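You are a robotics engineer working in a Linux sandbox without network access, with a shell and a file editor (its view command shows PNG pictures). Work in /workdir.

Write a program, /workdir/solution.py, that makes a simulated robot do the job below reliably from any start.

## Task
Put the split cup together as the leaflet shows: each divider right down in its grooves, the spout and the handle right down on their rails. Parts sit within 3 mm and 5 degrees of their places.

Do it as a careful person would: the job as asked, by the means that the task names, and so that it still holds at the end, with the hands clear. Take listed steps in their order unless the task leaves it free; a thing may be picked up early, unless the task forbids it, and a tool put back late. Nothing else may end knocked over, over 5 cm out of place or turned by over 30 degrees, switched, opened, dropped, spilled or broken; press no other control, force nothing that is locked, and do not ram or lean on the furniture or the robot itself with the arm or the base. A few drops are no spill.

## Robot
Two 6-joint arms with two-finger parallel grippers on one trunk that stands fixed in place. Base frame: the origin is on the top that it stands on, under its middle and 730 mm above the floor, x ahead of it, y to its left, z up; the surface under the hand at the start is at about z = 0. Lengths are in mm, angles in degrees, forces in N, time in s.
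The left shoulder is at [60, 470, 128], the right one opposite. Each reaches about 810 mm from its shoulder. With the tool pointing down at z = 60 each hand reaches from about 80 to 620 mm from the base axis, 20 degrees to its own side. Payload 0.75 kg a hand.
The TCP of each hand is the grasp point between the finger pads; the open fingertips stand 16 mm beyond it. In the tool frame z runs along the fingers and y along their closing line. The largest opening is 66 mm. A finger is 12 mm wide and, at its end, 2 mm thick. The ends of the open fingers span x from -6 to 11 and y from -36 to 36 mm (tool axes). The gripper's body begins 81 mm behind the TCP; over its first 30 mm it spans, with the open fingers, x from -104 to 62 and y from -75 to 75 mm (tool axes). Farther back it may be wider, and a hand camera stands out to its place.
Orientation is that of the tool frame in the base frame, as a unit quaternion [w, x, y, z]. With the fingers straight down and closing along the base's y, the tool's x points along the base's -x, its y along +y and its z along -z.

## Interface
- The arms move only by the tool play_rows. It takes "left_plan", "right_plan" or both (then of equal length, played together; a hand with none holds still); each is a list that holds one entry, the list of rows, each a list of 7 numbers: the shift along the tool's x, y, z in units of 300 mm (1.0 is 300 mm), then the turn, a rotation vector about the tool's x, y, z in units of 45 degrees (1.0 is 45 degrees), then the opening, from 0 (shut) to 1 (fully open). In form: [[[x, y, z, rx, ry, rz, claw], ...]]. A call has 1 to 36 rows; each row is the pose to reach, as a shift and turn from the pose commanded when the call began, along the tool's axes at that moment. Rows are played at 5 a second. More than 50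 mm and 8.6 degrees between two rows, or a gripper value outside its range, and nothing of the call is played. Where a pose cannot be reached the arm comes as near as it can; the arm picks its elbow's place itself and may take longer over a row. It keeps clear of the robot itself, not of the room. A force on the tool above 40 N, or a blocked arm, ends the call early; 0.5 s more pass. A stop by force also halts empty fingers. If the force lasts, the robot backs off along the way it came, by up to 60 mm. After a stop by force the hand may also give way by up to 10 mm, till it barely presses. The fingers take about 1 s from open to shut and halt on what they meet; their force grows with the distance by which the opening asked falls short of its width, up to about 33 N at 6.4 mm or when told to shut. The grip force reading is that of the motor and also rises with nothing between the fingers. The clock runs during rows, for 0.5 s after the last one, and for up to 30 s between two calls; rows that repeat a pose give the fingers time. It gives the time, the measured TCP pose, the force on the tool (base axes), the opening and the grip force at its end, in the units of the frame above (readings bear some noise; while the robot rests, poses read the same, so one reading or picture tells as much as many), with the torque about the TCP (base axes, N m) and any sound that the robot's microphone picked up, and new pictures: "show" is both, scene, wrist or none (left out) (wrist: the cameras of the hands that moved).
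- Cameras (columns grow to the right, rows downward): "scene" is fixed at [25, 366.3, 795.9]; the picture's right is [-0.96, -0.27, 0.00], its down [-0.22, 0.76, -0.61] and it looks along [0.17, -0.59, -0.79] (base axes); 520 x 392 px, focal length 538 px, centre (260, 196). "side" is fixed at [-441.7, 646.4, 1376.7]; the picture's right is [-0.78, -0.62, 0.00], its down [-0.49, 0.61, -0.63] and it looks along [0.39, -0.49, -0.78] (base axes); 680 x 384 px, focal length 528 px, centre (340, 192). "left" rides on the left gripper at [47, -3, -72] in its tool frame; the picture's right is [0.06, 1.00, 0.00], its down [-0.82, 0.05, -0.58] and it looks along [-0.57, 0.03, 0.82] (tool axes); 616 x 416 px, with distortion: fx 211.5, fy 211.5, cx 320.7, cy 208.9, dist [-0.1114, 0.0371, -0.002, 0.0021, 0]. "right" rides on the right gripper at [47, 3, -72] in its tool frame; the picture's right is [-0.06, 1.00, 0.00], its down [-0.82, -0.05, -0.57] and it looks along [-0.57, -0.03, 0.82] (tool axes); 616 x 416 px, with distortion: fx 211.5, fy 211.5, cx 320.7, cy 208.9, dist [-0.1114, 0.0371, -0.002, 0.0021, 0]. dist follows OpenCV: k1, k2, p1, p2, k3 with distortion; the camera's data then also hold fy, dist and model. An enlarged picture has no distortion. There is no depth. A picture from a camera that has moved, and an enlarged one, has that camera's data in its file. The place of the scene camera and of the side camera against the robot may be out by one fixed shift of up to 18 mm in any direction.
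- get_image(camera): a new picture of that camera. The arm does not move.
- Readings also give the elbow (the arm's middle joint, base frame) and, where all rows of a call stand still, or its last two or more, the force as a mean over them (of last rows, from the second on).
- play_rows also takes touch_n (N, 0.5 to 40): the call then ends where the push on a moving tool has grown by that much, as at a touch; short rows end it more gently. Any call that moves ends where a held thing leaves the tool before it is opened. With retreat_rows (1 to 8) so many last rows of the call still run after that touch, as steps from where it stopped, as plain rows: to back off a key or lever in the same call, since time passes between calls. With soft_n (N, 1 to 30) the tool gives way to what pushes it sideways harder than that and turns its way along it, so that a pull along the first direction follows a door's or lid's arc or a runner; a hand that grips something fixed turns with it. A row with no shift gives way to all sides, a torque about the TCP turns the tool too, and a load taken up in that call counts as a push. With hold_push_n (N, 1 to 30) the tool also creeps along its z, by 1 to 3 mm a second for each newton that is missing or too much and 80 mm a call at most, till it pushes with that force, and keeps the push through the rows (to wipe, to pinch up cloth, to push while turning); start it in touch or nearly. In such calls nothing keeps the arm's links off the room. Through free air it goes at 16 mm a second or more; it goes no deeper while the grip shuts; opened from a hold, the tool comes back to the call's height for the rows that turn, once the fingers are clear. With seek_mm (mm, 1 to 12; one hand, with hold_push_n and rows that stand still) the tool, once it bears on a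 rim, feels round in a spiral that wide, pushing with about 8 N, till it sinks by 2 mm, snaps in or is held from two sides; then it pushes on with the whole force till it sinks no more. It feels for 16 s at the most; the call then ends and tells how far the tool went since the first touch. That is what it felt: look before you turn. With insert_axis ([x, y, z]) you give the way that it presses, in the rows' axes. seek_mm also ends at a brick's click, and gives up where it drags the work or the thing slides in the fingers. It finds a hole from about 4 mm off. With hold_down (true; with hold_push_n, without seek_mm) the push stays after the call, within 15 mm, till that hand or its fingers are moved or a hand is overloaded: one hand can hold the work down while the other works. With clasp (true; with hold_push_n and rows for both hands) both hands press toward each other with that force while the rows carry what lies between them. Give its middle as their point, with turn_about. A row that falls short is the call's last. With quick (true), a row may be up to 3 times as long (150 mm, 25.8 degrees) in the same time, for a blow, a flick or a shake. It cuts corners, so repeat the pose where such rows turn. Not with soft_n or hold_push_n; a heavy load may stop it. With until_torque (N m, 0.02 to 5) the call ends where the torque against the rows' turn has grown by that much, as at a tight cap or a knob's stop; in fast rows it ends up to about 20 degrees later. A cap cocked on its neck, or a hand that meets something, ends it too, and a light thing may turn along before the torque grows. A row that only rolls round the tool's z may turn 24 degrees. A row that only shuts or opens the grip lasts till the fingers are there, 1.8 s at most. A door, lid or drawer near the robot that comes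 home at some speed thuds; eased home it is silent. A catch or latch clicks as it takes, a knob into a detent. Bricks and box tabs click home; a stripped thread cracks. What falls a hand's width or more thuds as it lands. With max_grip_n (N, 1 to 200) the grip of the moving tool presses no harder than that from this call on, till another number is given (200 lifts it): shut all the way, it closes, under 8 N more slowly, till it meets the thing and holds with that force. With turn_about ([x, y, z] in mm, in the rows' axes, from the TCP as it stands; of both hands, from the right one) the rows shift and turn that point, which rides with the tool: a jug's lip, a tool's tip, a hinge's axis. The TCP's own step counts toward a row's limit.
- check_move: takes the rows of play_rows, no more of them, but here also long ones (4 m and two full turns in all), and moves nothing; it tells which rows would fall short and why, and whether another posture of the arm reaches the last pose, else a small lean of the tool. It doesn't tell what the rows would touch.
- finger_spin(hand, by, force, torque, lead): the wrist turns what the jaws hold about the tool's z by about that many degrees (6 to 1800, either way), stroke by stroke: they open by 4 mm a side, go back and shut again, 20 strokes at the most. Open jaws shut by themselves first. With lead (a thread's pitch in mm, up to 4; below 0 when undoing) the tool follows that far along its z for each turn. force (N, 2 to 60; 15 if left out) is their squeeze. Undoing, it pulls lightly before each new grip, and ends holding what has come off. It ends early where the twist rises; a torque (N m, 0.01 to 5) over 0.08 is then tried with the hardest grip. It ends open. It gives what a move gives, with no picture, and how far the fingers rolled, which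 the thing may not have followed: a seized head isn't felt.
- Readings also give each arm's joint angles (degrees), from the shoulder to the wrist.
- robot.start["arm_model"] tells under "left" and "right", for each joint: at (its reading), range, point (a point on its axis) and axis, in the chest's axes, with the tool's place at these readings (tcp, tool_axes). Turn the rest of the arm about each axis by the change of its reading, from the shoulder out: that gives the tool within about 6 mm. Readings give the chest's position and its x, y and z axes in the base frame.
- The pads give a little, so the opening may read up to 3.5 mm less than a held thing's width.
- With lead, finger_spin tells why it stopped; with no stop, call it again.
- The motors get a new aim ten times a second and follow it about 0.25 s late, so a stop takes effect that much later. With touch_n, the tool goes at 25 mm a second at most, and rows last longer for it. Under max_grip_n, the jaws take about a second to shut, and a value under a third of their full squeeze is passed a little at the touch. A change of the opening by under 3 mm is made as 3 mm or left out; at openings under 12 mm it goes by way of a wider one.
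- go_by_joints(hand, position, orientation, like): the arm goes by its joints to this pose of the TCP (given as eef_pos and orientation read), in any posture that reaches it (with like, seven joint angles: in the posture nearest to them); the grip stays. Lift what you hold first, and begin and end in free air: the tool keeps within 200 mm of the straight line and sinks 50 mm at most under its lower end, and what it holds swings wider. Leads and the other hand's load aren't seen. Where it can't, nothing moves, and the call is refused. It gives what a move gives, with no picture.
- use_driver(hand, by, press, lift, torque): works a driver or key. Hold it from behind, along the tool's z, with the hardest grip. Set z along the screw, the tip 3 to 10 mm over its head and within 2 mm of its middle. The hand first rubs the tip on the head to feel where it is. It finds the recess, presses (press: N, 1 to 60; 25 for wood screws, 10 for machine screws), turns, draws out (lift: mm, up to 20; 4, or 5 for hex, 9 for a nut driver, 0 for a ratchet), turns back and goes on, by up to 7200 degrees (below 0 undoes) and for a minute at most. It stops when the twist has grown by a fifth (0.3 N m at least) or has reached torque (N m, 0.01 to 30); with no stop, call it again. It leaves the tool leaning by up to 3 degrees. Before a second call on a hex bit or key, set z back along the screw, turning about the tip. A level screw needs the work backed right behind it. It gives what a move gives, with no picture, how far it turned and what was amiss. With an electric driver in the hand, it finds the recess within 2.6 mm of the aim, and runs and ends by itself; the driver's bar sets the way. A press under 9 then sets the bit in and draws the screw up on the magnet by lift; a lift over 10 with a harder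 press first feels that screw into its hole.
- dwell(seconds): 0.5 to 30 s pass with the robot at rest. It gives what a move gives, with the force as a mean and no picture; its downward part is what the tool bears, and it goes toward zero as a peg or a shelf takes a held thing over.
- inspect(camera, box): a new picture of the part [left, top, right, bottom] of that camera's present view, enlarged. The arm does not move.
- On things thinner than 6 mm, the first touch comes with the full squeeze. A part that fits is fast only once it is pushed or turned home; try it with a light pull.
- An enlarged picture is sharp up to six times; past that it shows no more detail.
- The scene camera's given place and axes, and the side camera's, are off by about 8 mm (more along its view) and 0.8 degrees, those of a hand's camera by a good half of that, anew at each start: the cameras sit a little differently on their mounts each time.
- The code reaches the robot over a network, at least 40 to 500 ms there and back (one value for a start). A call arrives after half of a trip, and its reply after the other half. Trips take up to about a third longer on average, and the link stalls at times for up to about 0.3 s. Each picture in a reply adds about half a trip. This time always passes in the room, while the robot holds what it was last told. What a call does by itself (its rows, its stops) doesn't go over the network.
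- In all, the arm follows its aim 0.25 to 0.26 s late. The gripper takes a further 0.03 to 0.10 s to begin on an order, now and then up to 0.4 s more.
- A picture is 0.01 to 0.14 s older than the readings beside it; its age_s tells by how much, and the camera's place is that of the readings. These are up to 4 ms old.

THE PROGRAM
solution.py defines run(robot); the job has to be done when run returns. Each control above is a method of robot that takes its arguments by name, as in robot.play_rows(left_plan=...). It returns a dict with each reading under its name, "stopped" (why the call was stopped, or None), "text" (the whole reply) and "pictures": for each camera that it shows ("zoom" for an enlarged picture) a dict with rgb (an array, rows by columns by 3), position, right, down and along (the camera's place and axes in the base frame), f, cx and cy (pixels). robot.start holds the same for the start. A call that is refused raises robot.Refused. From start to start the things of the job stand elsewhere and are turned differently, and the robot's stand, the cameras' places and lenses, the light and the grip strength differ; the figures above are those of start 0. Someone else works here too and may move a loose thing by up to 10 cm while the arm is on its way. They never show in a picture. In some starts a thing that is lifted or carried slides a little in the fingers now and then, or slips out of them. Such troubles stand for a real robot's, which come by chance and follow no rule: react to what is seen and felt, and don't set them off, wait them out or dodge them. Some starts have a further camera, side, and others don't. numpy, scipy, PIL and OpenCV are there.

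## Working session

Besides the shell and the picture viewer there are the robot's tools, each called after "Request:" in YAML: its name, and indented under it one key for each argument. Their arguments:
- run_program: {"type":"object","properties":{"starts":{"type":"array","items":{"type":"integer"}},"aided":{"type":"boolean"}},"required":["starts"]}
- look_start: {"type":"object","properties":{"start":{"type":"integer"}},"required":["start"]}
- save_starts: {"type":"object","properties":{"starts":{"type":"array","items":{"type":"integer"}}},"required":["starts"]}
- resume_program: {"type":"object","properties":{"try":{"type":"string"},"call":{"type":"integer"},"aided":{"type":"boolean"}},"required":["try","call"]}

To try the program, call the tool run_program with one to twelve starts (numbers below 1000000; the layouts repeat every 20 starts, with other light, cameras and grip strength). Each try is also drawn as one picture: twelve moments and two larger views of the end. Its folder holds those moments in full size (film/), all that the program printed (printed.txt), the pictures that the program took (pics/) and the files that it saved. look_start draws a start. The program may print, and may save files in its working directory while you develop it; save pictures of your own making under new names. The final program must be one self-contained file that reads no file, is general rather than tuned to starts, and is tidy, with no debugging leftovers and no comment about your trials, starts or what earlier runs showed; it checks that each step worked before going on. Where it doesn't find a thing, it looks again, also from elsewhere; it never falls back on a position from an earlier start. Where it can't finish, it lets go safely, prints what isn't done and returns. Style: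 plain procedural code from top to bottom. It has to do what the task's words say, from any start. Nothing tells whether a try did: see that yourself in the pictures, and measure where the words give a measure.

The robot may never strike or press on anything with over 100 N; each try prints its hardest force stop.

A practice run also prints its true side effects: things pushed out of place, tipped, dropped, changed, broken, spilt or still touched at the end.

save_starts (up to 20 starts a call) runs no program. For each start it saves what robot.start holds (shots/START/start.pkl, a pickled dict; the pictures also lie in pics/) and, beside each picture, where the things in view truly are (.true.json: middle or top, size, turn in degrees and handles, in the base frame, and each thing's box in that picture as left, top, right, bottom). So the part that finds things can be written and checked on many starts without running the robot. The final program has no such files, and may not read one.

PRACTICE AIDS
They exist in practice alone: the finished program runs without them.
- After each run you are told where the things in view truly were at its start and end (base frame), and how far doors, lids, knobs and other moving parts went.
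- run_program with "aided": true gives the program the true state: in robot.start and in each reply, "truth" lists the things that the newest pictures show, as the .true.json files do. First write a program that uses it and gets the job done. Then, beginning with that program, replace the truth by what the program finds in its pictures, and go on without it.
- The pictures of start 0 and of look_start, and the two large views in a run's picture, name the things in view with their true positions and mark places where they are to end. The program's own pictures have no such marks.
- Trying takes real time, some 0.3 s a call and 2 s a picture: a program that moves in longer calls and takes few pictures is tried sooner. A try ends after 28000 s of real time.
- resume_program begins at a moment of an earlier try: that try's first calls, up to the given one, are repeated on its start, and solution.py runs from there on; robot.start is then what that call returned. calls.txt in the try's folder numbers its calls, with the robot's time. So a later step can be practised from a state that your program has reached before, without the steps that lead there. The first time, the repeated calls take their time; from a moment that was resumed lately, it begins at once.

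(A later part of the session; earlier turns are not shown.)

View /workdir/v/sc0.png

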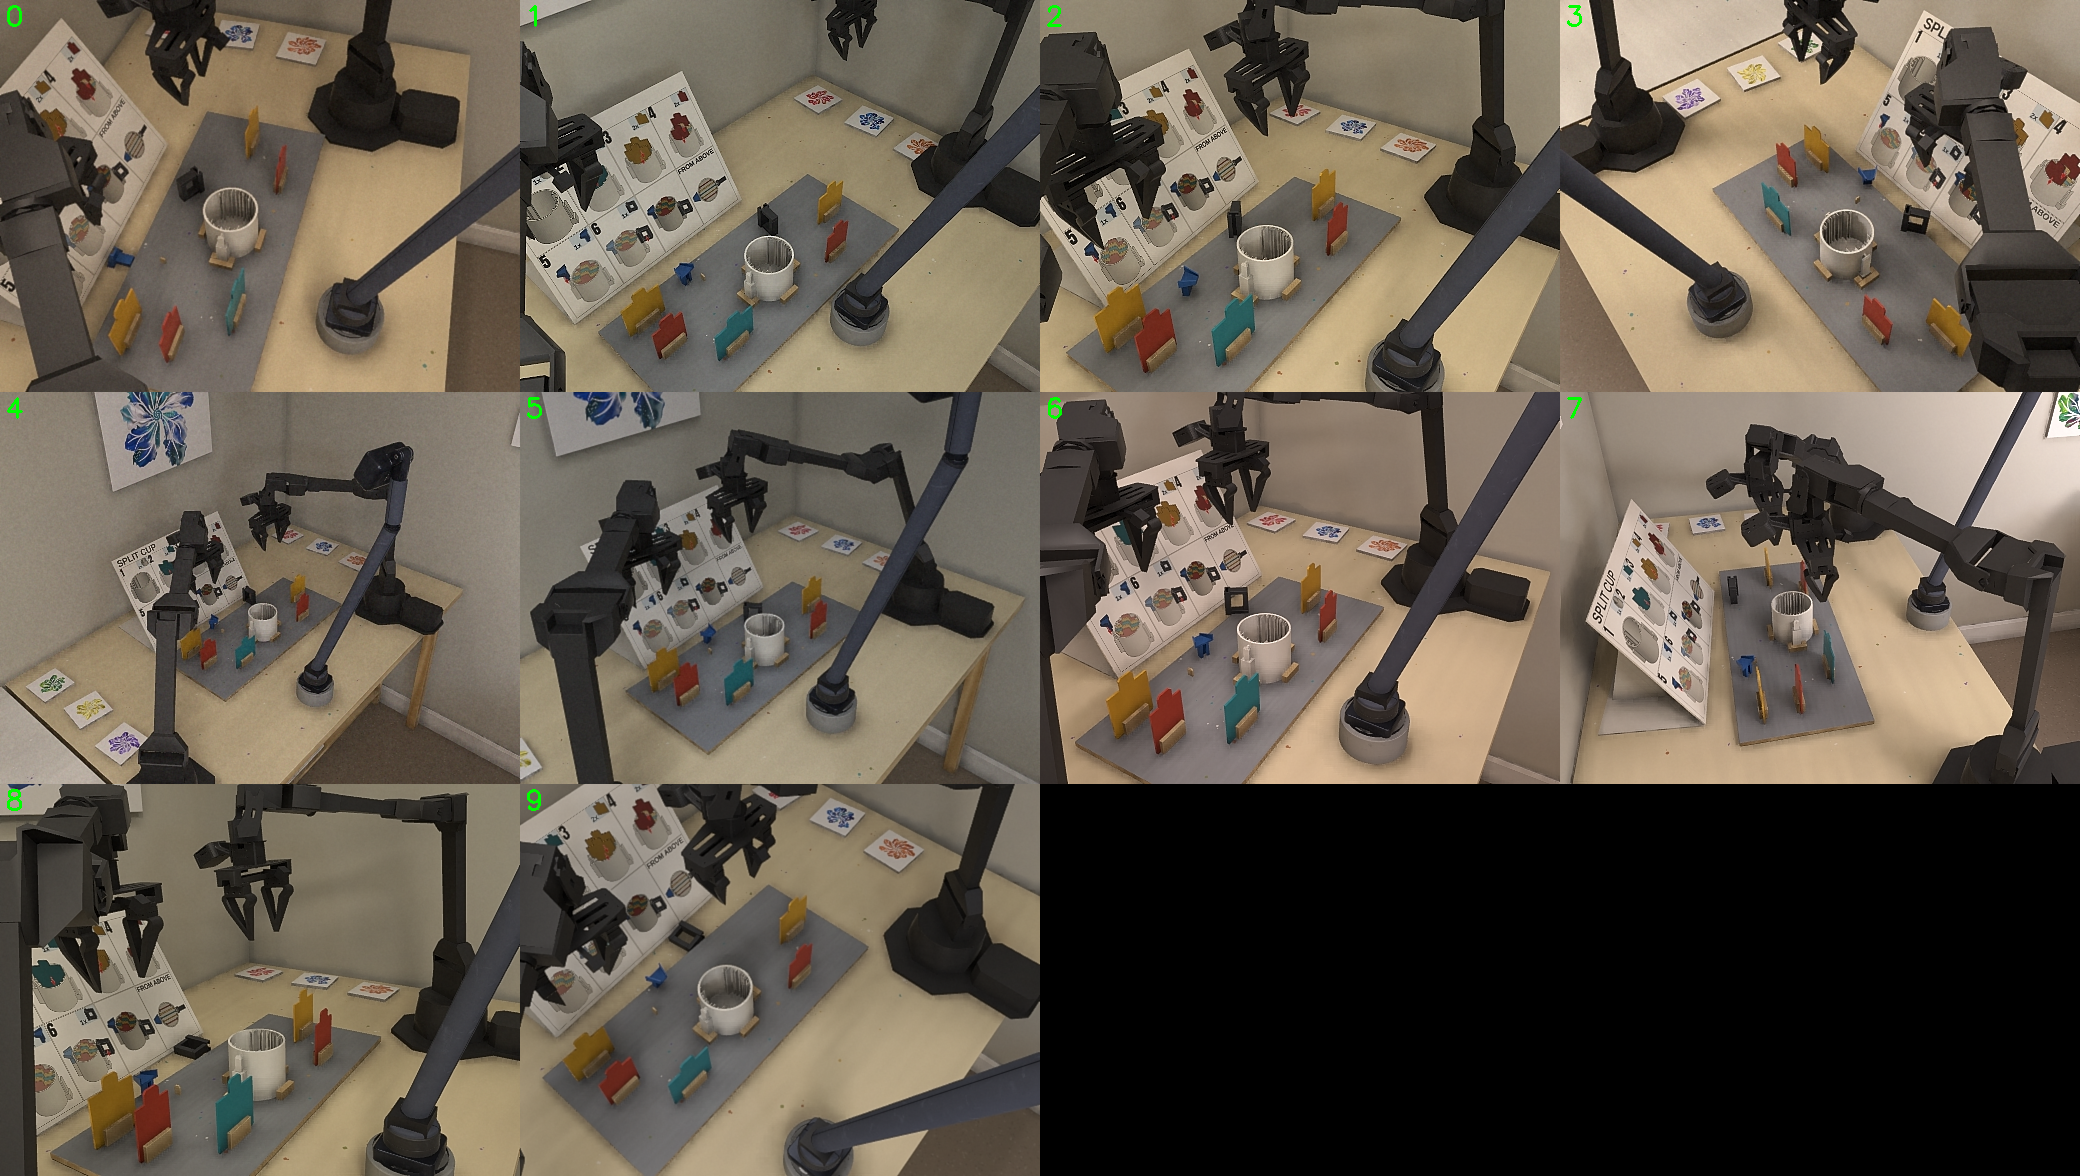

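View /workdir/v/sc1.png

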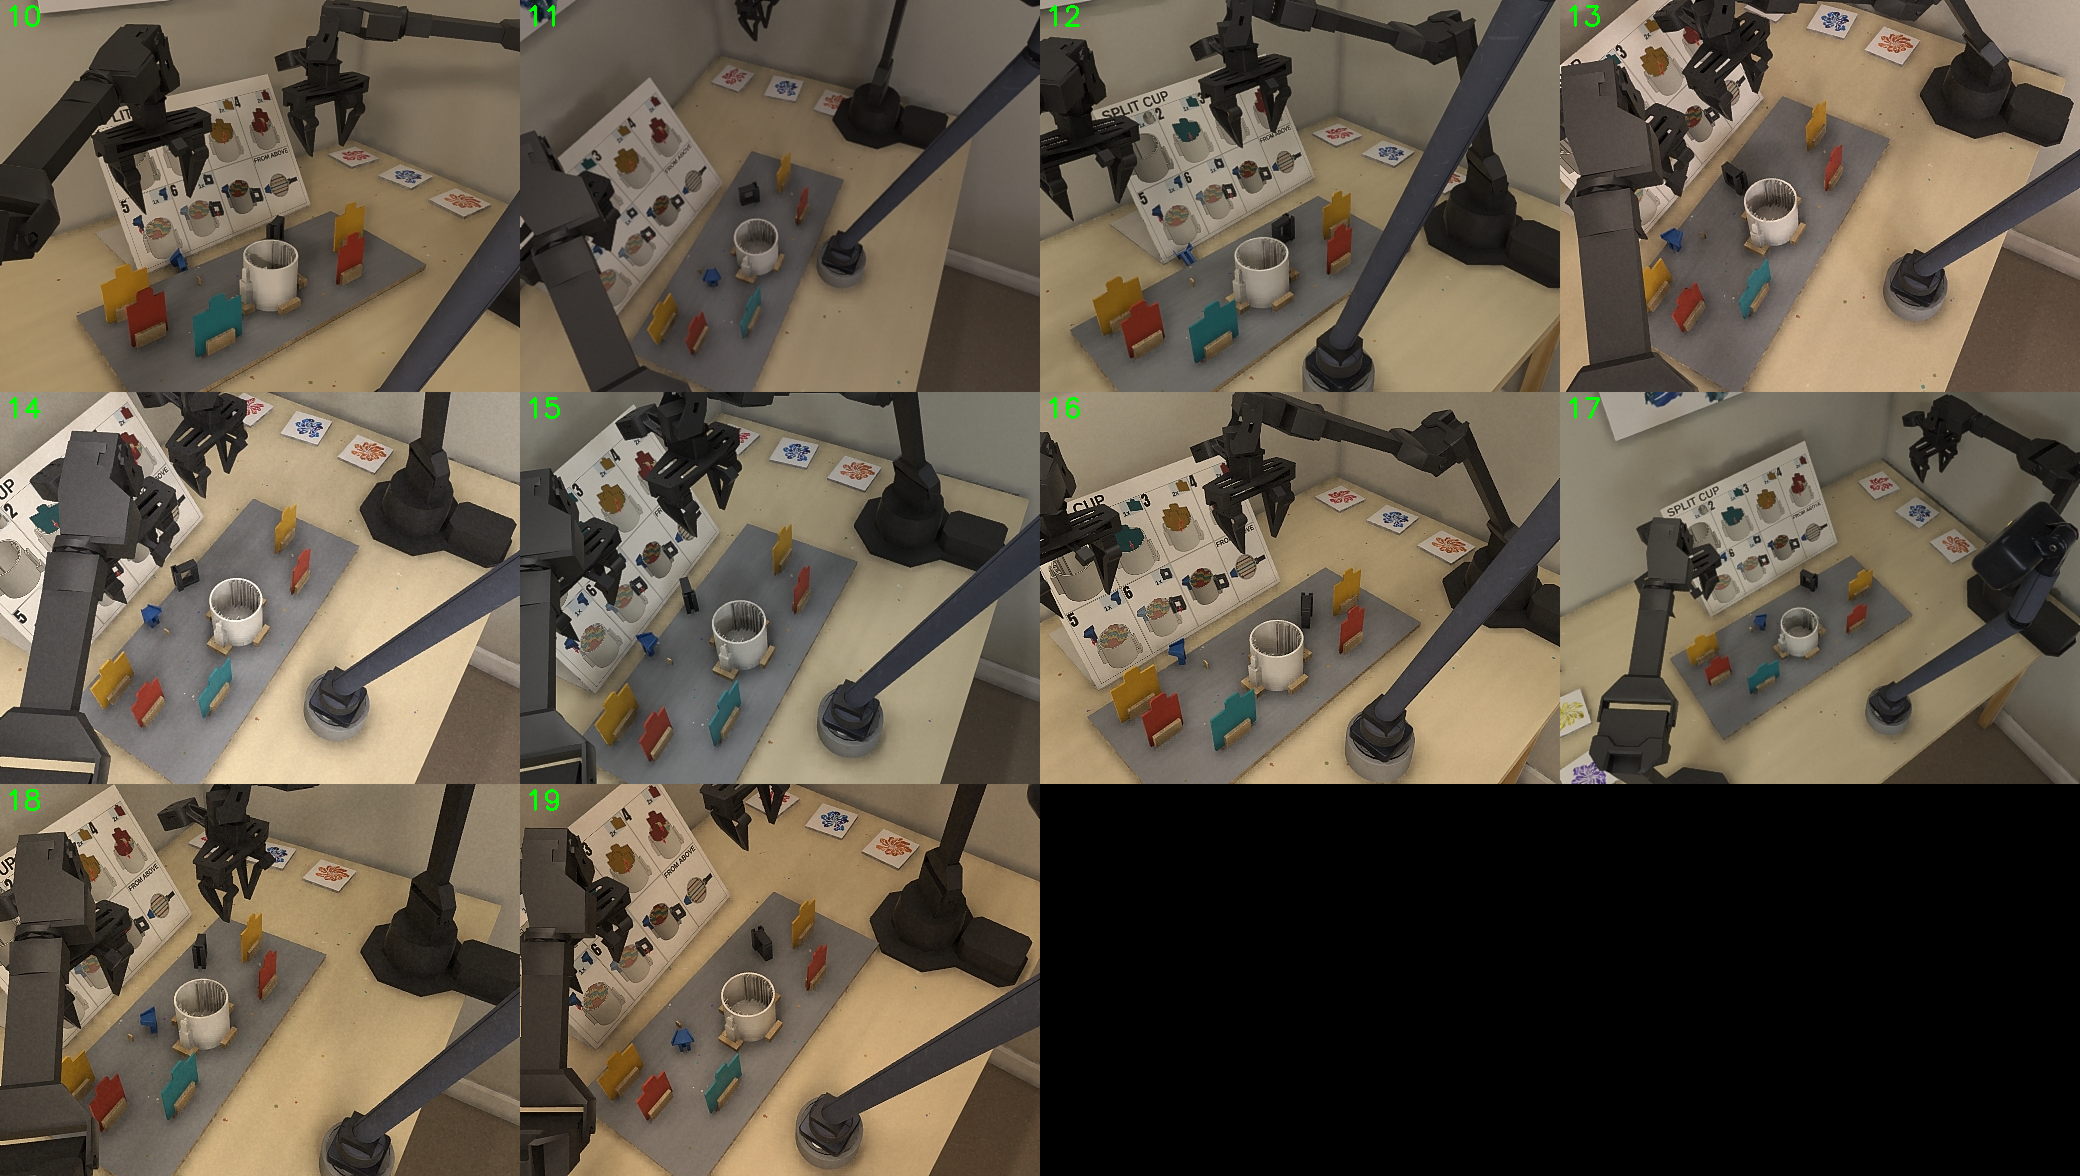

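```bash
cd /workdir; mkdir -p dev; cat > dev/lib0.py <<'E'
import numpy as np, cv2, pickle, time
from scipy.spatial.transform import Rotation as Rot
np.set_printoptions(precision=2, suppress=True, linewidth=200)
def q2R(q): return Rot.from_quat([q[1],q[2],q[3],q[0]]).as_matrix()
def R2q(R):
    x,y,z,w=Rot.from_matrix(R).as_quat(); return [w,x,y,z]
def rz(d): return Rot.from_euler('z',d,degrees=True).as_matrix()
def ry(d): return Rot.from_euler('y',d,degrees=True).as_matrix()
def rx(d): return Rot.from_euler('x',d,degrees=True).as_matrix()
DOWN=np.diag([-1.,1,-1])
S={}
LOG=[]
def init(robot):
    S['robot']=robot; S['last']=robot.start
    for h in('left','right'):
        S[h]=dict(p=np.array(robot.start[h+'_eef_pos'],float),R=q2R(robot.start[h+'_orientation']),g=1.0)
def pose(h,r=None):
    r=r or S['last']
    return np.array(r[h+'_eef_pos'],float),q2R(r[h+'_orientation'])
def move(h,p=None,R=None,g=None,step=40,astep=8,hold=0,**kw):
    c=S[h]; p=c['p'] if p is None else np.array(p,float); R=c['R'] if R is None else R
    g=c['g'] if g is None else g
    d=c['R'].T@(p-c['p']); w=Rot.from_matrix(c['R'].T@R).as_rotvec(degrees=True)
    n=int(max(1,np.ceil(np.linalg.norm(d)/step),np.ceil(np.linalg.norm(w)/astep)))
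    n=min(n,36-hold)
    rows=[[*(d*k/n/300),*(w*k/n/45),g] for k in range(1,n+1)]
    rows+= [rows[-1]]*hold
    rows=[[float(x) for x in r] for r in rows]
    r=S['robot'].play_rows(**{h+'_plan':[rows]},**kw)
    c.update(p=p,R=R,g=g); S['last']=r
    pp,RR=pose(h)
    print(h,'t',r['t'],'cmd',p,'err',pp-p,'rot',Rot.from_matrix(RR@R.T).as_rotvec(degrees=True),'F',r[h+'_contact_force'],'w',r[h+'_gripper_width'],'J',r[h+'_joint angles'],r['stopped'] or '')
    return r
def keep(name,r):
    LOG.append((name,r))
def dump():
    pickle.dump(LOG,open('log.pkl','wb'))
def look_from(campos,target,yaw=None):
    """tool pose which puts the hand camera at campos looking at target"""
    a=np.array(target,float)-campos; a/=np.linalg.norm(a)
    if yaw is None: yaw=np.degrees(np.arctan2(a[1],a[0]))
    el=np.degrees(np.arctan2(a@rz(yaw)[:,0],-a[2]))
    R=rz(yaw)@ry(-(el-35))@DOWN
    return campos-R@np.array([47,0,-72.]),R
E
cat > dev/e1.py <<'E'
def run(robot):
    init(robot)
    print(robot.start['truth'])
    r=move('right',[250,-330,300]); print(r['text'])
    p,R=look_from(np.array([330,-50,330.]),[500,-60,130])
    r=move('left',p,R,show='wrist'); print(r['text']); keep('leaf',r); print(r.keys())
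    for b in ([150,60,330,180],[310,60,490,180],[150,160,330,280],[310,160,490,280]):
        r=robot.inspect(camera='left',box=b); keep('z',r)
        print(r['text'], {k:(v if k!='rgb' else v.shape) for k,v in r['pictures']['zoom'].items()})
    r=move('left',[240,-50,170],DOWN,show='wrist'); keep('cup',r)
    r=robot.inspect(camera='left',box=[220,0,420,140]); keep('z',r)
    dump()
E
cat dev/lib0.py dev/e1.py > solution.py
```

```text
(no output)
```

Request:
run_program:
  starts: [3]
  aided: true

```text
start 3: the program ran to its end; ended at 6 s after 8 calls; force stops 0; side effects: none; picture: runs/002_start3/film.png
truly, at the start (base frame, mm): narrow divider middle [170.0, -185.0, 58.0], turned -90.0 degrees; medium divider middle [316.0, 160.0, 58.0], turned -90.0 degrees; wide divider middle [170.0, 85.0, 58.0], turned -90.0 degrees; medium divider middle [246.0, -260.0, 58.0], turned -90.0 degrees; narrow divider middle [245.0, 160.0, 58.0], turned -90.0 degrees; cup handle middle [356.0, -78.0, 37.0], turned -53.0 degrees; pouring spout middle [358.0, 52.0, 31.0], turned -120.0 degrees; split cup middle [220.0, -50.0, 51.0], turned -90.0 degrees; split cup leaflet middle [503.0, -63.0, 133.0], turned -89.0 degrees; cup parts board middle [240.0, -50.0, 18.0], turned -90.0 degrees; yellow poured coaster middle [375.0, 485.0, 4.0], turned -97.0 degrees; purple poured coaster middle [215.0, 495.0, 4.0], turned -86.0 degrees
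truly, at the end (base frame, mm): narrow divider middle [170.0, -185.0, 58.0], turned -90.0 degrees; medium divider middle [316.0, 160.0, 58.0], turned -90.0 degrees; wide divider middle [170.0, 85.0, 58.0], turned -90.0 degrees; medium divider middle [246.0, -260.0, 58.0], turned -90.0 degrees; narrow divider middle [245.0, 160.0, 58.0], turned -90.0 degrees; cup handle middle [356.0, -78.0, 37.0], turned -53.0 degrees; pouring spout middle [358.0, 52.0, 31.0], turned -120.0 degrees; split cup middle [220.0, -50.0, 51.0], turned -90.0 degrees; cup parts board middle [240.0, -50.0, 18.0], turned -90.0 degrees; split cup leaflet middle [503.0, -63.0, 133.0], turned -89.0 degrees; orange poured coaster middle [225.0, -590.0, 4.0], turned -93.0 degrees; blue poured coaster middle [385.0, -600.0, 4.0], turned -84.0 degrees
66.0
left_gripper_force: 0.1
left_joint angles: [56.3, 46.0, 0.0, 12.9, -2.6, 121.4, 53.1]
left_elbow: [203.1, 256.0, 292.9]
left hand out of reach, approached as far as the arm can: row 4 (row 4: the arm is stretched; short by 31.0 mm and 1.0 degrees)
right_eef_pos: [250.5, -326.9, 300.3]
right_orientation: [-0.005, -0.004, 1.0, -0.002]
right_contact_force: [3.2, 4.0, 4.8]
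right_ft_torque: [0.02, -0.07, -0.06]
right_gripper_width: 66.0
right_gripper_force: 0.0
right_joint angles: [36.7, -20.9, 0.0, 97.3, 0.2, 104.2, 36.3]
right_elbow: [19.1, -501.0, 429.9]
left joints allow a turn about the tool's z of: [220.0, -120.0]
chest position: [0.0, 0.1, 128.0]
chest axes: [[1.0, 0.0, 0.0], [0.0, 1.0, 0.0], [0.0, 0.0, 1.0]]
dict_keys(['stopped', 'text', 't', 'left_eef_pos', 'left_orientation', 'left_contact_force', 'left_ft_torque', 'left_gripper_width', 'left_gripper_force', 'left_joint angles', 'left_elbow', 'left hand out of reach, approached as far as the arm can', 'right_eef_pos', 'right_orientation', 'right_contact_force', 'right_ft_torque', 'right_gripper_width', 'right_gripper_force', 'right_joint angles', 'right_elbow', "left joints allow a turn about the tool's z of", 'chest position', 'chest axes', 'truth', 'pictures'])
3.14 times; it has an f, cx and cy of its own {'position': array([301.3,  42.7, 316.5]), 'right': array([-0.03,  1.  ,  0.02]), 'down': array([0.8 , 0.01, 0.6 ]), 'along': array([ 0.6 ,  0.03, -0.8 ]), 'f': 663.2, 'cx': 586.1, 'cy': 507.7, 'age_s': 0.036, 'rgb': (417, 616, 3)}
3.17 times; it has an f, cx and cy of its own {'position': array([301.8,  42.8, 318.5]), 'right': array([-0.03,  1.  ,  0.01]), 'down': array([0.79, 0.01, 0.61]), 'along': array([ 0.61,  0.03, -0.79]), 'f': 670.5, 'cx': 36.6, 'cy': 508.7, 'age_s': 0.03, 'rgb': (417, 616, 3)}
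3.17 times; it has an f, cx and cy of its own {'position': array([301.8,  42.5, 317. ]), 'right': array([-0.03,  1.  ,  0.02]), 'down': array([0.8 , 0.01, 0.61]), 'along': array([ 0.6 ,  0.03, -0.8 ]), 'f': 669.9, 'cx': 586.1, 'cy': 168.7, 'age_s': 0.034, 'rgb': (417, 616, 3)}
3.21 times; it has an f, cx and cy of its own {'position': array([301.8,  42.5, 316.9]), 'right': array([-0.03,  1.  ,  0.02]), 'down': array([0.8 , 0.01, 0.6 ]), 'along': array([ 0.6 ,  0.03, -0.8 ]), 'f': 679.2, 'cx': 35.0, 'cy': 168.5, 'age_s': 0.027, 'rgb': (417, 616, 3)}
left t 5.9 cmd [240. -50. 170.] err [-33.8  95.1  -5.6] rot [1.37 2.75 1.15] F [4.8, -11.0, 1.1] w 66.0 J [70.1, 19.9, 0.0, 75.1, 2.1, 87.2, 71.1]
```

```bash
cd /workdir; ls -R runs/002_start3; cat runs/002_start3/printed.txt | head -40; cat runs/002_start3/calls.txt
```

```text
runs/002_start3:
calls.txt
film
film.png
log.pkl
pics
printed.txt
solution.py

runs/002_start3/film:
00_0s.png
01_0s.png
02_0s.png
03_6s.png
04_6s.png
05_6s.png
06_6s.png
07_6s.png
08_6s.png
09_6s.png
10_6s.png
11_6s.png

runs/002_start3/pics:
000_left.json
000_left.png
000_right.json
000_right.png
000_scene.json
000_scene.png
000_side.json
000_side.png
002_left.json
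002_left.png
003_zoom.json
003_zoom.png
004_zoom.json
004_zoom.png
005_zoom.json
005_zoom.png
006_zoom.json
006_zoom.png
007_left.json
007_left.png
009_zoom.json
009_zoom.png
[{'name': 'narrow divider', 'centre': [170.0, -185.0, 58.0], 'size': [60.0, 3.0, 93.0], 'yaw': -90.0, 'tilt': 0, 'foot_top_z': [11.0, 104.0]}, {'name': 'medium divider', 'centre': [316.0, 160.0, 58.0], 'size': [76.0, 3.0, 93.0], 'yaw': -90.0, 'tilt': 1, 'foot_top_z': [11.0, 104.0]}, {'name': 'wide divider', 'centre': [170.0, 85.0, 58.0], 'size': [81.0, 3.0, 93.0], 'yaw': -90.0, 'tilt': 0, 'foot_top_z': [11.0, 104.0]}, {'name': 'medium divider', 'centre': [246.0, -260.0, 58.0], 'size': [76.0, 3.0, 93.0], 'yaw': -90.0, 'tilt': 1, 'foot_top_z': [11.0, 104.0]}, {'name': 'narrow divider', 'centre': [245.0, 160.0, 58.0], 'size': [60.0, 3.0, 93.0], 'yaw': -90.0, 'tilt': 0, 'foot_top_z': [11.0, 104.0]}, {'name': 'cup handle', 'centre': [356.0, -78.0, 37.0], 'size': [45.0, 23.0, 52.0], 'yaw': -53.0, 'tilt': 0, 'foot_top_z': [11.0, 63.0]}, {'name': 'pouring spout', 'centre': [358.0, 52.0, 31.0], 'size': [25.0, 37.0, 40.0], 'yaw': -120.0, 'tilt': 0, 'foot_top_z': [11.0, 51.0]}, {'name': 'split cup', 'centre': [220.0, -50.0, 51.0], 'size': [112.0, 88.0, 80.0], 'yaw': -90.0, 'tilt': 0, 'foot_top_z': [11.0, 91.0]}, {'name': 'split cup leaflet', 'centre': [503.0, -63.0, 133.0], 'size': [420.0, 193.0, 265.0], 'yaw': -89.0, 'tilt': 0, 'foot_top_z': [0.0, 265.0]}, {'name': 'cup parts board', 'centre': [240.0, -50.0, 18.0], 'size': [560.0, 250.0, 35.0], 'yaw': -90.0, 'tilt': 0, 'foot_top_z': [0.0, 35.0]}, {'name': 'yellow poured coaster', 'centre': [375.0, 485.0, 4.0], 'size': [95.0, 95.0, 8.0], 'yaw': -97.0, 'tilt': 0, 'foot_top_z': [0.0, 8.0]}, {'name': 'purple poured coaster', 'centre': [215.0, 495.0, 4.0], 'size':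 [95.0, 95.0, 8.0], 'yaw': -86.0, 'tilt': 0, 'foot_top_z': [0.0, 8.0]}]
right t 1.8 cmd [ 250. -330.  300.] err [1.2 3.3 0.8] rot [ 0.8  -0.46 -0.  ] F [4.5, 5.0, 5.1] w 66.0 J [36.7, -20.8, 0.0, 97.2, 0.2, 104.2, 36.4] 
t: 1.8
left_eef_pos: [315.7, 158.8, 246.1]
left_orientation: [-0.007, 0.003, 1.0, 0.008]
left_contact_force: [2.4, -0.6, 1.0]
left_ft_torque: [0.04, 0.13, -0.02]
left_gripper_width: 66.0
left_gripper_force: 0.0
left_joint angles: [50.6, 9.6, 0.0, 74.3, 0.1, 97.3, 50.2]
left_elbow: [128.9, 385.9, 414.1]
right_eef_pos: [251.2, -326.7, 300.8]
right_orientation: [-0.004, -0.004, 1.0, -0.001]
right_contact_force: [4.5, 5.0, 5.1]
right_ft_torque: [0.06, -0.07, -0.1]
right_gripper_width: 66.0
right_gripper_force: 0.0
right_joint angles: [36.7, -20.8, 0.0, 97.2, 0.2, 104.2, 36.4]
right_elbow: [19.1, -499.9, 430.0]
right joints allow a turn about the tool's z of: [140.0, -210.0]
chest position: [0.0, 0.1, 128.0]
chest axes: [[1.0, 0.0, 0.0], [0.0, 1.0, 0.0], [0.0, 0.0, 1.0]]
left t 3.4 cmd [383.49 -53.15 262.76] err [-32.49 100.15 -14.36] rot [1.8  3.76 1.61] F [0.5, -0.1, -2.0] w 66.0 J [56.3, 46.0, 0.0, 12.9, -2.6, 121.4, 53.1] 
t: 3.4
left_eef_pos: [351.0, 47.0, 248.4]
left_orientation: [0.014, 0.016, 1.0, 0.014]
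left_contact_force: [0.5, -0.1, -2.0]
left_ft_torque: [0.04, 0.1, -0.11]
left_gripper_width: 66.0
left_gripper_force: 0.1
left_joint angles: [56.3, 46.0, 0.0, 12.9, -2.6, 121.4, 53.1]
left_elbow: [203.1, 256.0, 292.9]
left hand out of reach, approached as far as the arm can: row 4 (row 4: the arm is stretched; short by 31.0 mm and 1.0 degrees)
right_eef_pos: [250.5, -326.9, 300.3]
right_orientation: [-0.005, -0.004, 1.0, -0.002]
right_contact_force: [3.2, 4.0, 4.8]
right_ft_torque: [0.02, -0.07, -0.06]
right_gripper_width: 66.0
right_gripper_force: 0.0
right_joint angles: [36.7, -20.9, 0.0, 97.3, 0.2, 104.2, 36.3]
1 1.8 s play_rows
2 3.4 s play_rows
3 3.6 s inspect
4 3.8 s inspect
5 3.9 s inspect
6 4.1 s inspect
7 5.9 s play_rows
8 6.0 s inspect
```

```bash
cd /workdir; python3 -c "
import cv2,numpy as np
p='runs/002_start3/pics/'
I=[cv2.imread(p+f'00{i}_zoom.png')[:416] for i in (3,4,5,6)]
cv2.imwrite('v/a.png',np.vstack([np.hstack(I[:2]),np.hstack(I[2:])])[::-1,::-1])
cv2.imwrite('v/b.png',np.hstack([cv2.imread(p+'007_left.png'),cv2.imread(p+'009_zoom.png')[:416] if cv2.imread(p+'009_zoom.png').shape[0]>=416 else cv2.imread(p+'002_left.png')]))
"
```

```text
(no output)
```

View /workdir/v/a.png

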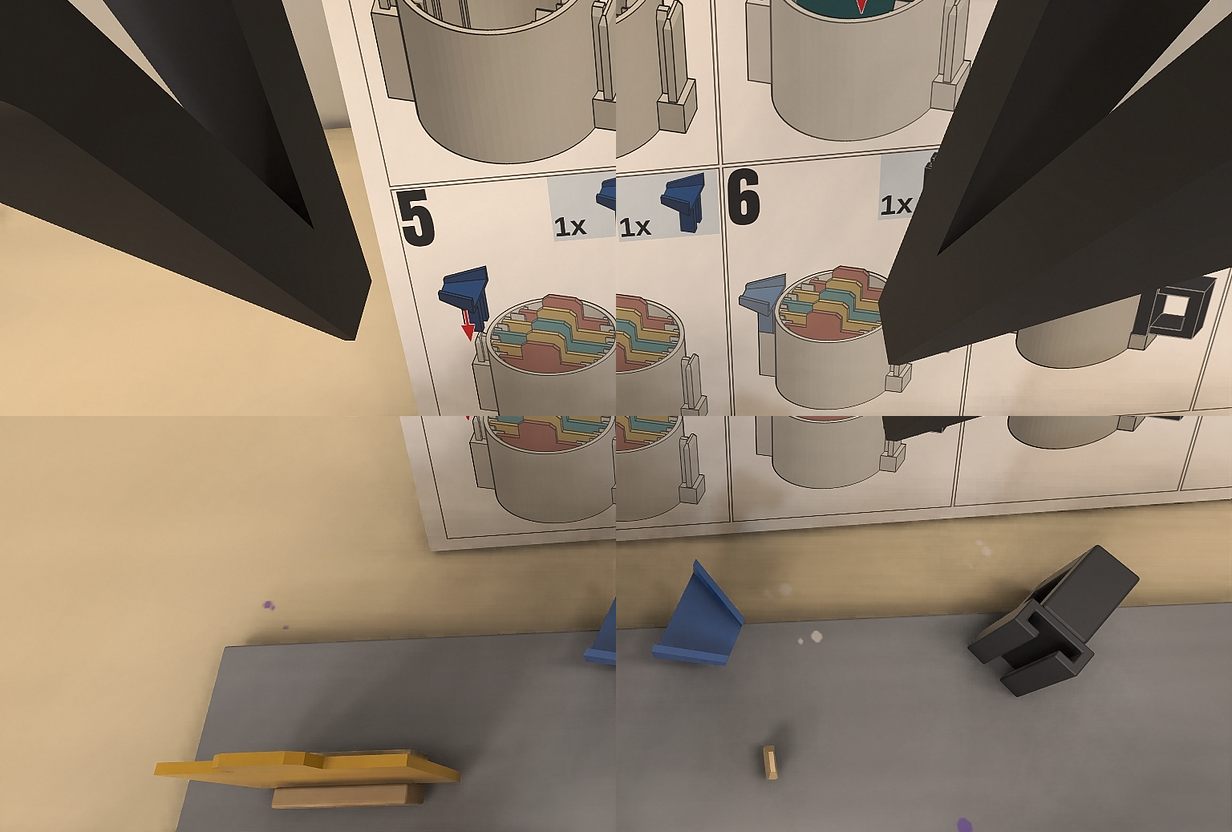

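View /workdir/runs/002_start3/film.png

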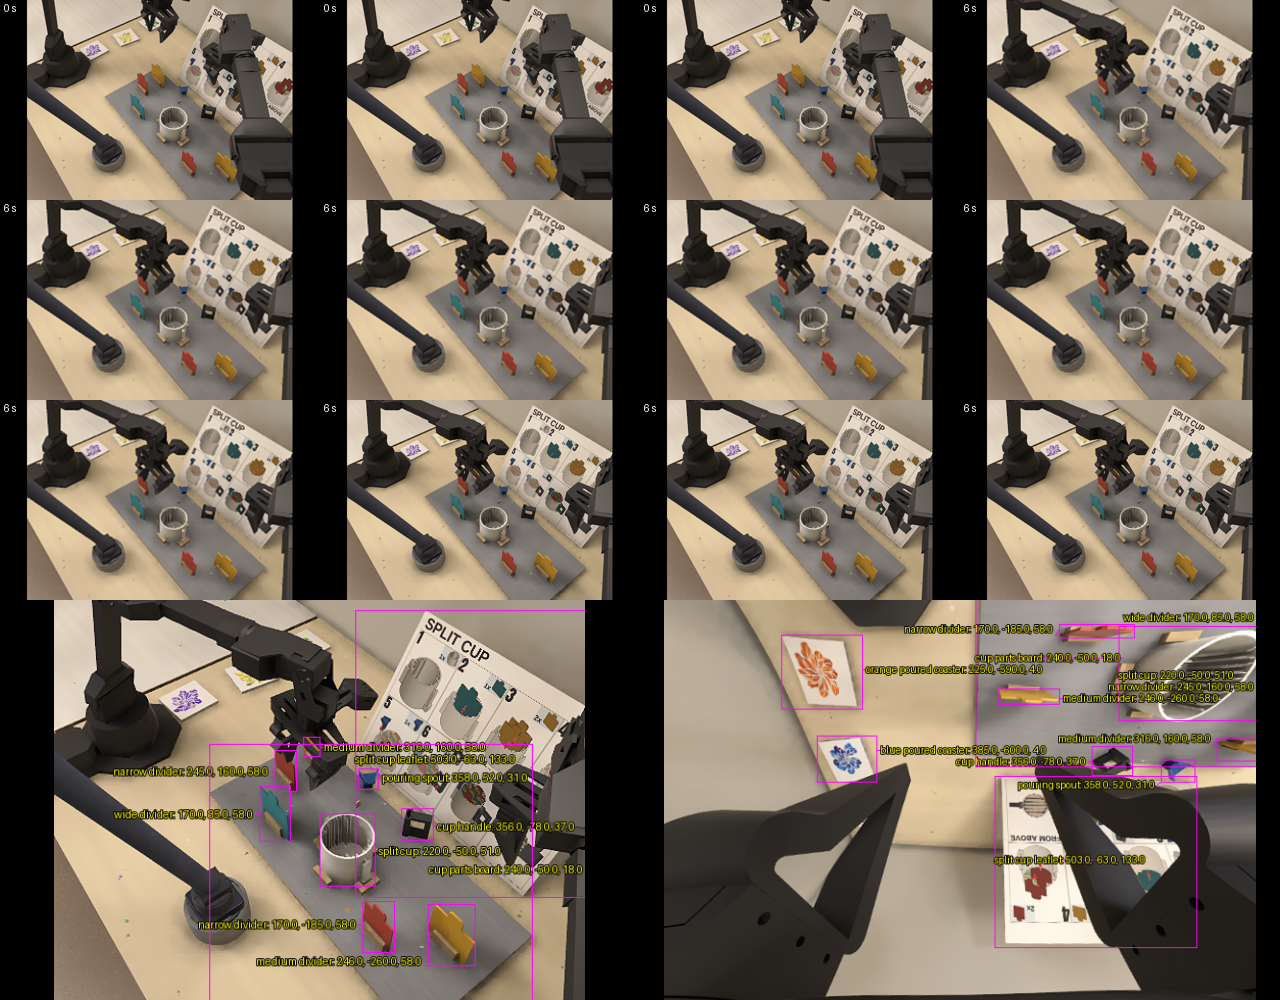

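```bash
cd /workdir; cat >> dev/lib0.py <<'E'
SH={'left':np.array([60,470,128.]),'right':np.array([60,-470,128.])}
def ik(h,p,R,flip=False):
    w=np.array(p,float)-200*R[:,2]-SH[h]
    az=np.degrees(np.arctan2(w[1],w[0])); r=np.hypot(w[0],w[1]); d=np.linalg.norm(w)
    L1,L2=305.9,300.
    if d>L1+L2-1: return None
    bend=np.degrees(np.arccos((d*d-L1*L1-L2*L2)/(2*L1*L2)))
    lean=np.degrees(np.arctan2(r,w[2])-np.arctan2(L2*np.sin(np.radians(bend)),L1+L2*np.cos(np.radians(bend))))
    F=rz(az)@ry(lean+bend)
    M=F.T@R
    a,b,c=Rot.from_matrix(M).as_euler('ZYZ',degrees=True)
    if abs(a)>90: a,b,c=a-180*np.sign(a),-b,c-180*np.sign(c)
    s=-1 if h=='left' else 1
    return np.array([s*az,lean-11.3,0,bend+11.3,s*a,b,s*c])
E
cat > t.py <<'E'
exec(open('dev/lib0.py').read())
for s in (0,1,7):
  d=pickle.load(open(f'shots/{s}/start.pkl','rb'))
  for h in ('left','right'):
    print(ik(h,*pose(h,d)),d[h+'_joint angles'])
L=pickle.load(open('runs/002_start3/log.pkl','rb'))
for n,r in L:
  if 'left_eef_pos' in r: print(ik('left',*pose('left',r)),r['left_joint angles'])
print(L[1][1].keys())
E
python3 t.py
```

```text
[ 53.46  26.13   0.    49.63  -0.04 105.64  52.99] [53.4, 26.1, 0.0, 49.8, 0.0, 105.5, 53.0]
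[ 49.73   3.91   0.    76.5    0.   100.65  49.38] [49.7, 4.0, 0.0, 76.5, 0.1, 100.6, 49.3]
[ 35.13 -18.6    0.    83.29  -0.08 116.2   34.98] [35.1, -18.5, 0.0, 83.2, 0.0, 116.3, 35.0]
[-0.   -3.82  0.   99.41  0.   85.55  0.34] [-0.1, -3.7, 0.0, 99.3, 0.0, 85.6, 0.2]
[49.82  5.32  0.   75.97  0.02 99.93 49.71] [49.8, 5.4, 0.0, 76.0, 0.0, 99.9, 49.6]
None [55.7, 45.4, 0.0, 15.2, 0.1, 120.7, 55.1]
None [56.3, 46.0, 0.0, 12.9, -2.6, 121.4, 53.1]
[70.06 19.82  0.   75.11  2.14 87.29 71.06] [70.1, 19.9, 0.0, 75.1, 2.1, 87.2, 71.1]
dict_keys(['stopped', 'text', '3.14 times; it has an f, cx and cy of its own', 'truth', 'pictures'])
```

```bash
cd /workdir; cat >> dev/lib0.py <<'E'
def okik(h,p,R):
    j=ik(h,p,R)
    return j is not None and j[3]>25 and -100<j[1]<68 and -100<j[5]<122 and abs(j[6])<170 and j[3]<170
def proj(c,P):
    P=np.atleast_2d(P)-c['position']; z=P@c['along']; x=P@c['right']/z; y=P@c['down']/z
    if 'dist' in c:
        k1,k2,p1,p2,k3=c['dist']; r2=x*x+y*y; f=1+k1*r2+k2*r2*r2
        x,y=x*f+2*p1*x*y+p2*(r2+2*x*x),y*f+p1*(r2+2*y*y)+2*p2*x*y
    return np.c_[c['f']*x+c['cx'],c.get('fy',c['f'])*y+c['cy']]
def camnow(name):
    robot=S['robot']; c=dict(robot.start['pictures'][name])
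    if name in('left','right'):
        p0,R0=pose(name,robot.start); p,R=pose(name); D=R@R0.T
        c['position']=p+D@(c['position']-p0)
        for k in('right','down','along'): c[k]=D@c[k]
    return c
def zoom(name,P,rad,tag=None):
    c=camnow(name); H,W=c['rgb'].shape[:2]
    pts=proj(c,np.array(P)+rad*np.array([c['right'],-c['right'],c['down'],-c['down']]))
    m=(pts.min(0)+pts.max(0))/2; hh=max((pts.max(0)-pts.min(0))[1]/2,H/12); ww=hh*W/H
    hh=min(hh,H/2); ww=min(ww,W/2)
    m=np.clip(m,[ww,hh],[W-ww,H-hh])
    r=S['robot'].inspect(camera=name,box=[float(x) for x in(m[0]-ww,m[1]-hh,m[0]+ww,m[1]+hh)])
    z=r['pictures']['zoom']; z['tag']=tag; z['cam']=name; z['reading']={k:v for k,v in S['last'].items() if k not in('pictures','text','truth')}; z['truth']=r.get('truth')
    LOG.append((tag,z)); return z
def view_pose(h,target,az,el,dist,off=12):
    """camera at azimuth az, elevation el from target; tries rolls"""
    u=rz(az)@np.array([np.cos(np.radians(el)),0,np.sin(np.radians(el))])
    cp=np.array(target)+dist*u
    best=None
    for roll in range(0,360,15):
        z=-u; x=np.cross(rz(az)[:,1],z); y=np.cross(z,x)
        R=np.c_[x,y,z]@rz(roll)@ry(off)
        p=cp-R@np.array([47,0,-72.])
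        if not okik(h,p,R): continue
        body=np.array([[x,y,z] for x,y,z in[(-104,75,-81),(-104,-75,-81),(62,75,-81),(62,-75,-81),(0,36,16),(0,-36,16)]])@R.T+p
        if body[:,2].min()<115: continue
        j=ik(h,p,R); cost=abs(j[4])+0.5*abs(j[6])-0.5*j[3]+(30 if abs(j[5])<20 else 0)
        if best is None or cost<best[0]: best=(cost,p,R)
    return best and best[1:]
def goto(h,p,R,safe=230):
    p0=S[h]['p']
    if p0[2]<safe-30:
        q=p0.copy(); q[2]=min(safe,q[2]+60)
        if okik(h,q,S[h]['R']): move(h,q)
    r=S['robot'].go_by_joints(hand=h,position=[float(x) for x in p],orientation=[float(x) for x in R2q(R)],like=[float(x) for x in ik(h,p,R)])
    S[h].update(p=np.array(p,float),R=R); S['last']=r
    S['last']=r=S['robot'].dwell(seconds=1.0)
    pp,RR=pose(h)
    print(h,'goto t',r['t'],'cmd',p,'err',pp-p,'rot',Rot.from_matrix(RR@R.T).as_rotvec(degrees=True),'J',r[h+'_joint angles'],r['stopped'] or '')
    return r
E
cat > dev/e2.py <<'E'
def views(h,tag,target,rad,lst):
    for az,el,d in lst:
        v=view_pose(h,target,az,el,d)
        if v is None: print('no view',tag,az,el,d); continue
        try: goto(h,*v)
        except S['robot'].Refused as e: print('refused',e); continue
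        zoom(h,target,rad,f'{tag}_{az}_{el}')
def run(robot):
    init(robot)
    move('left',[250,400,300]); move('right',[250,-400,300])
    for y in(80,-60,-200):
        zoom('scene',[503,y,133],130,'leaf')
    zoom('scene',[220,-50,60],60,'cup'); zoom('scene',[220,-100,60],30,'cup')
    zoom('scene',[356,-78,37],30,'handle'); zoom('scene',[358,52,31],30,'spout')
    views('right','cup',[220,-50,85],62,[(-90,88,160),(-90,65,170),(-30,60,170),(-150,60,170),(0,75,170)])
    views('right','hrail',[220,-100,55],45,[(-90,88,170),(-90,50,200),(-50,50,200),(-130,50,200)])
    views('right','handle',[356,-78,37],36,[(-90,88,190),(-50,55,210),(-110,50,210),(-160,55,210),(170,70,210)])
    views('right','ndiv',[170,-185,58],58,[(-20,45,220),(-170,45,220)])
    views('right','mdiv',[246,-260,58],58,[(-20,45,220),(-170,45,220)])
    goto('right',[250,-400,300],DOWN)
    views('left','srail',[220,0,70],35,[(90,80,170),(90,50,200),(50,50,200),(130,50,200)])
    views('left','spout',[358,52,31],30,[(90,85,190),(60,50,210),(110,50,210),(160,55,210)])
    views('left','wdiv',[170,85,58],58,[(20,45,220),(160,45,220)])
    dump()
E
cat dev/lib0.py dev/e2.py > solution.py
```

```text
(no output)
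```

Request:
run_program:
  starts: [3]
  aided: true

```text
start 3: the program ran to its end; ended at 134 s after 116 calls; force stops 0; side effects: none; picture: runs/003_start3/film.png
truly, at the start (base frame, mm): narrow divider middle [170.0, -185.0, 58.0], turned -90.0 degrees; medium divider middle [316.0, 160.0, 58.0], turned -90.0 degrees; wide divider middle [170.0, 85.0, 58.0], turned -90.0 degrees; medium divider middle [246.0, -260.0, 58.0], turned -90.0 degrees; narrow divider middle [245.0, 160.0, 58.0], turned -90.0 degrees; cup handle middle [356.0, -78.0, 37.0], turned -53.0 degrees; pouring spout middle [358.0, 52.0, 31.0], turned -120.0 degrees; split cup middle [220.0, -50.0, 51.0], turned -90.0 degrees; split cup leaflet middle [503.0, -63.0, 133.0], turned -89.0 degrees; cup parts board middle [240.0, -50.0, 18.0], turned -90.0 degrees; yellow poured coaster middle [375.0, 485.0, 4.0], turned -97.0 degrees; purple poured coaster middle [215.0, 495.0, 4.0], turned -86.0 degrees
truly, at the end (base frame, mm): narrow divider middle [170.0, -185.0, 58.0], turned -90.0 degrees; medium divider middle [316.0, 160.0, 58.0], turned -90.0 degrees; wide divider middle [170.0, 85.0, 58.0], turned -90.0 degrees; medium divider middle [246.0, -260.0, 58.0], turned -90.0 degrees; narrow divider middle [245.0, 160.0, 58.0], turned -90.0 degrees; cup handle middle [356.0, -78.0, 37.0], turned -53.0 degrees; pouring spout middle [358.0, 52.0, 31.0], turned -120.0 degrees; split cup middle [220.0, -50.0, 51.0], turned -90.0 degrees; cup parts board middle [240.0, -50.0, 18.0], turned -90.0 degrees; split cup leaflet middle [521.0, -73.0, 133.0], turned -87.0 degrees; orange poured coaster middle [225.0, -590.0, 4.0], turned -93.0 degrees; blue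 poured coaster middle [385.0, -600.0, 4.0], turned -84.0 degrees; yellow poured coaster middle [375.0, 485.0, 4.0], turned -97.0 degrees; purple poured coaster middle [215.0, 495.0, 4.0], turned -86.0 degrees
9 0.28] J [69.9, 36.0, 0.0, 50.7, 2.4, 97.5, -4.9] 
left t 97.0 cmd [228.02 -13.9  223.64] err [  0.48   0.6  -10.94] rot [ 1.6   0.52 -0.29] F [-4.1, 13.8, -4.1] w 66.0 J [69.9, 41.4, 0.0, 29.6, 2.5, 113.3, -4.8] 
left goto t 101.1 cmd [198.08  60.21 175.86] err [ -0.78   0.39 -11.76] rot [1.6  0.74 0.25] J [70.6, -2.7, 0.0, 111.1, 2.9, 41.0, -62.8] 
left t 102.4 cmd [198.08  60.21 230.  ] err [ -1.38   2.19 -17.9 ] rot [ 2.16  0.89 -0.06] F [0.7, 0.4, -4.4] w 66.0 J [70.5, -4.9, 0.0, 104.0, 2.6, 50.9, -62.6] 
left goto t 105.6 cmd [293.25  39.06 161.77] err [-1.65  2.64 -9.57] rot [ 1.02  0.36 -0.21] J [46.4, 30.9, 0.0, 69.2, 39.9, 91.1, -1.1] 
left t 106.8 cmd [293.25  39.06 221.77] err [  0.25   0.94 -13.57] rot [ 1.42  0.62 -0.12] F [-5.6, 5.1, -3.0] w 66.0 J [46.3, 30.6, 0.0, 59.0, 40.5, 99.5, 6.1] 
left goto t 110.2 cmd [195.6   53.2  179.03] err [  0.8    0.8  -11.73] rot [1.47 0.56 0.16] J [74.8, -0.5, 0.0, 107.1, -9.0, 45.9, 57.4] 
left t 111.4 cmd [195.6  53.2 230. ] err [  1.2   2.2 -18.4] rot [2.15 0.5  0.42] F [0.6, 0.6, -4.2] w 66.0 J [74.7, -2.2, 0.0, 100.3, -8.0, 54.9, 55.9] 
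left goto t 115.2 cmd [366.02  31.74 142.99] err [-1.92  0.76 -9.99] rot [1.32 0.8  0.14] J [55.7, 50.1, 0.0, 29.2, -1.3, 109.5, -19.7] 
left goto t 118.5 cmd [402.86  98.69 147.69] err [ -0.66   0.21 -19.19] rot [1.78 1.71 0.12] J [36.1, 33.6, 0.0, 64.7, 29.5, 87.8, -58.2] 
left t 119.7 cmd [402.86  98.69 207.69] err [  0.04   0.01 -20.59] rot [ 1.7   1.62 -0.35] F [-2.2, 2.2, -4.0] w 66.0 J [36.1, 33.1, 0.0, 54.4, 29.7, 97.3, -53.2] 
left goto t 123.4 cmd [321.93 105.77 147.69] err [  1.17   2.23 -12.79] rot [1.47 1.13 0.06] J [52.9, 3.1, 0.0, 109.2, 4.0, 39.6, -47.4] 
left t 124.6 cmd [321.93 105.77 207.69] err [  0.07   3.33 -19.89] rot [ 1.92  1.49 -0.04] F [1.7, -0.1, -3.6] w 66.0 J [52.8, 0.1, 0.0, 102.0, 3.4, 50.3, -46.6] 
left goto t 127.8 cmd [297.42  50.72 149.9 ] err [-0.82  4.08 -9.6 ] rot [ 1.39  0.53 -0.02] J [70.8, 18.5, 0.0, 86.1, -27.6, 68.9, 16.6] 
left t 129.0 cmd [297.42  50.72 209.9 ] err [  0.78   2.08 -19.4 ] rot [2.4  0.69 0.23] F [0.1, -0.9, -4.6] w 66.0 J [70.7, 17.9, 0.0, 77.2, -26.5, 78.3, 11.8] 
left goto t 132.7 cmd [278.47  92.61 151.18] err [-1.27  1.29 -7.78] rot [ 1.39  0.37 -0.  ] J [44.9, 36.6, 0.0, 65.0, 37.5, 111.5, -10.9] 
left t 133.9 cmd [278.47  92.61 211.18] err [  0.73  -0.11 -15.58] rot [ 1.7   1.09 -0.53] F [-4.3, 3.2, -4.4] w 66.0 J [44.8, 36.2, 0.0, 55.9, 40.6, 119.7, -4.3] 
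refused it found no way there; nothing moved
```

```bash
cd /workdir; cat > mont.py <<'E'
import cv2,numpy as np,pickle
def mont(ims,cols,path,size=None,labels=None):
    w,h=size or (max(i.shape[1] for i in ims),max(i.shape[0] for i in ims))
    out=[]
    for k,i in enumerate(ims):
        s=min(w/i.shape[1],h/i.shape[0])
        if abs(s-1)>0.02: i=cv2.resize(i,None,fx=s,fy=s,interpolation=cv2.INTER_AREA if s<1 else cv2.INTER_CUBIC)
        c=np.zeros((h,w,3),np.uint8); c[:min(h,i.shape[0]),:min(w,i.shape[1])]=i[:h,:w]
        if labels: cv2.putText(c,str(labels[k]),(4,14),0,0.5,(0,255,0),1)
        out.append(c)
    while len(out)%cols: out.append(out[0]*0)
    cv2.imwrite(path,np.vstack([np.hstack(out[i:i+cols]) for i in range(0,len(out),cols)])[:,:,::-1])
E
python3 -c "
from mont import *
L=pickle.load(open('runs/003_start3/log.pkl','rb'))
print([(i,t,z['rgb'].shape[:2],round(z['f'])) for i,(t,z) in enumerate(L)])
mont([z['rgb'] for t,z in L[:7]],3,'v/a.png',labels=[t for t,z in L[:7]])
mont([z['rgb'] for t,z in L[7:16]],3,'v/b.png',labels=[t for t,z in L[7:16]])
"; grep -v 'goto\| t ' runs/003_start3/printed.txt
```

```text
[(0, 'leaf', (392, 520), 1535), (1, 'leaf', (392, 520), 1428), (2, 'leaf', (392, 520), 1323), (3, 'cup', (392, 520), 2940), (4, 'cup', (392, 520), 3230), (5, 'handle', (392, 520), 3233), (6, 'spout', (392, 520), 3230), (7, 'cup_-90_88', (417, 616), 464), (8, 'cup_-90_65', (417, 616), 486), (9, 'cup_-30_60', (417, 616), 493), (10, 'cup_-150_60', (417, 616), 486), (11, 'cup_0_75', (417, 616), 490), (12, 'hrail_-90_88', (417, 616), 662), (13, 'hrail_-90_50', (417, 616), 828), (14, 'hrail_-50_50', (417, 616), 832), (15, 'hrail_-130_50', (417, 616), 830), (16, 'handle_-90_88', (417, 616), 962), (17, 'handle_-50_55', (417, 616), 1048), (18, 'handle_-110_50',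 (417, 616), 1086), (19, 'handle_-160_55', (417, 616), 1100), (20, 'handle_170_70', (417, 616), 1078), (21, 'ndiv_-20_45', (417, 616), 694), (22, 'ndiv_-170_45', (417, 616), 701), (23, 'mdiv_-20_45', (417, 616), 697), (24, 'mdiv_-170_45', (417, 616), 709), (25, 'srail_90_80', (417, 616), 890), (26, 'srail_90_50', (417, 616), 1058), (27, 'srail_50_50', (417, 616), 1057), (28, 'srail_130_50', (417, 616), 1054), (29, 'spout_90_85', (417, 616), 1161), (30, 'spout_60_50', (417, 616), 1215), (31, 'spout_110_50', (417, 616), 1213), (32, 'spout_160_55', (417, 616), 1210), (33, 'wdiv_20_45', (417, 616), 699)]
refused it found no way there; nothing moved
```

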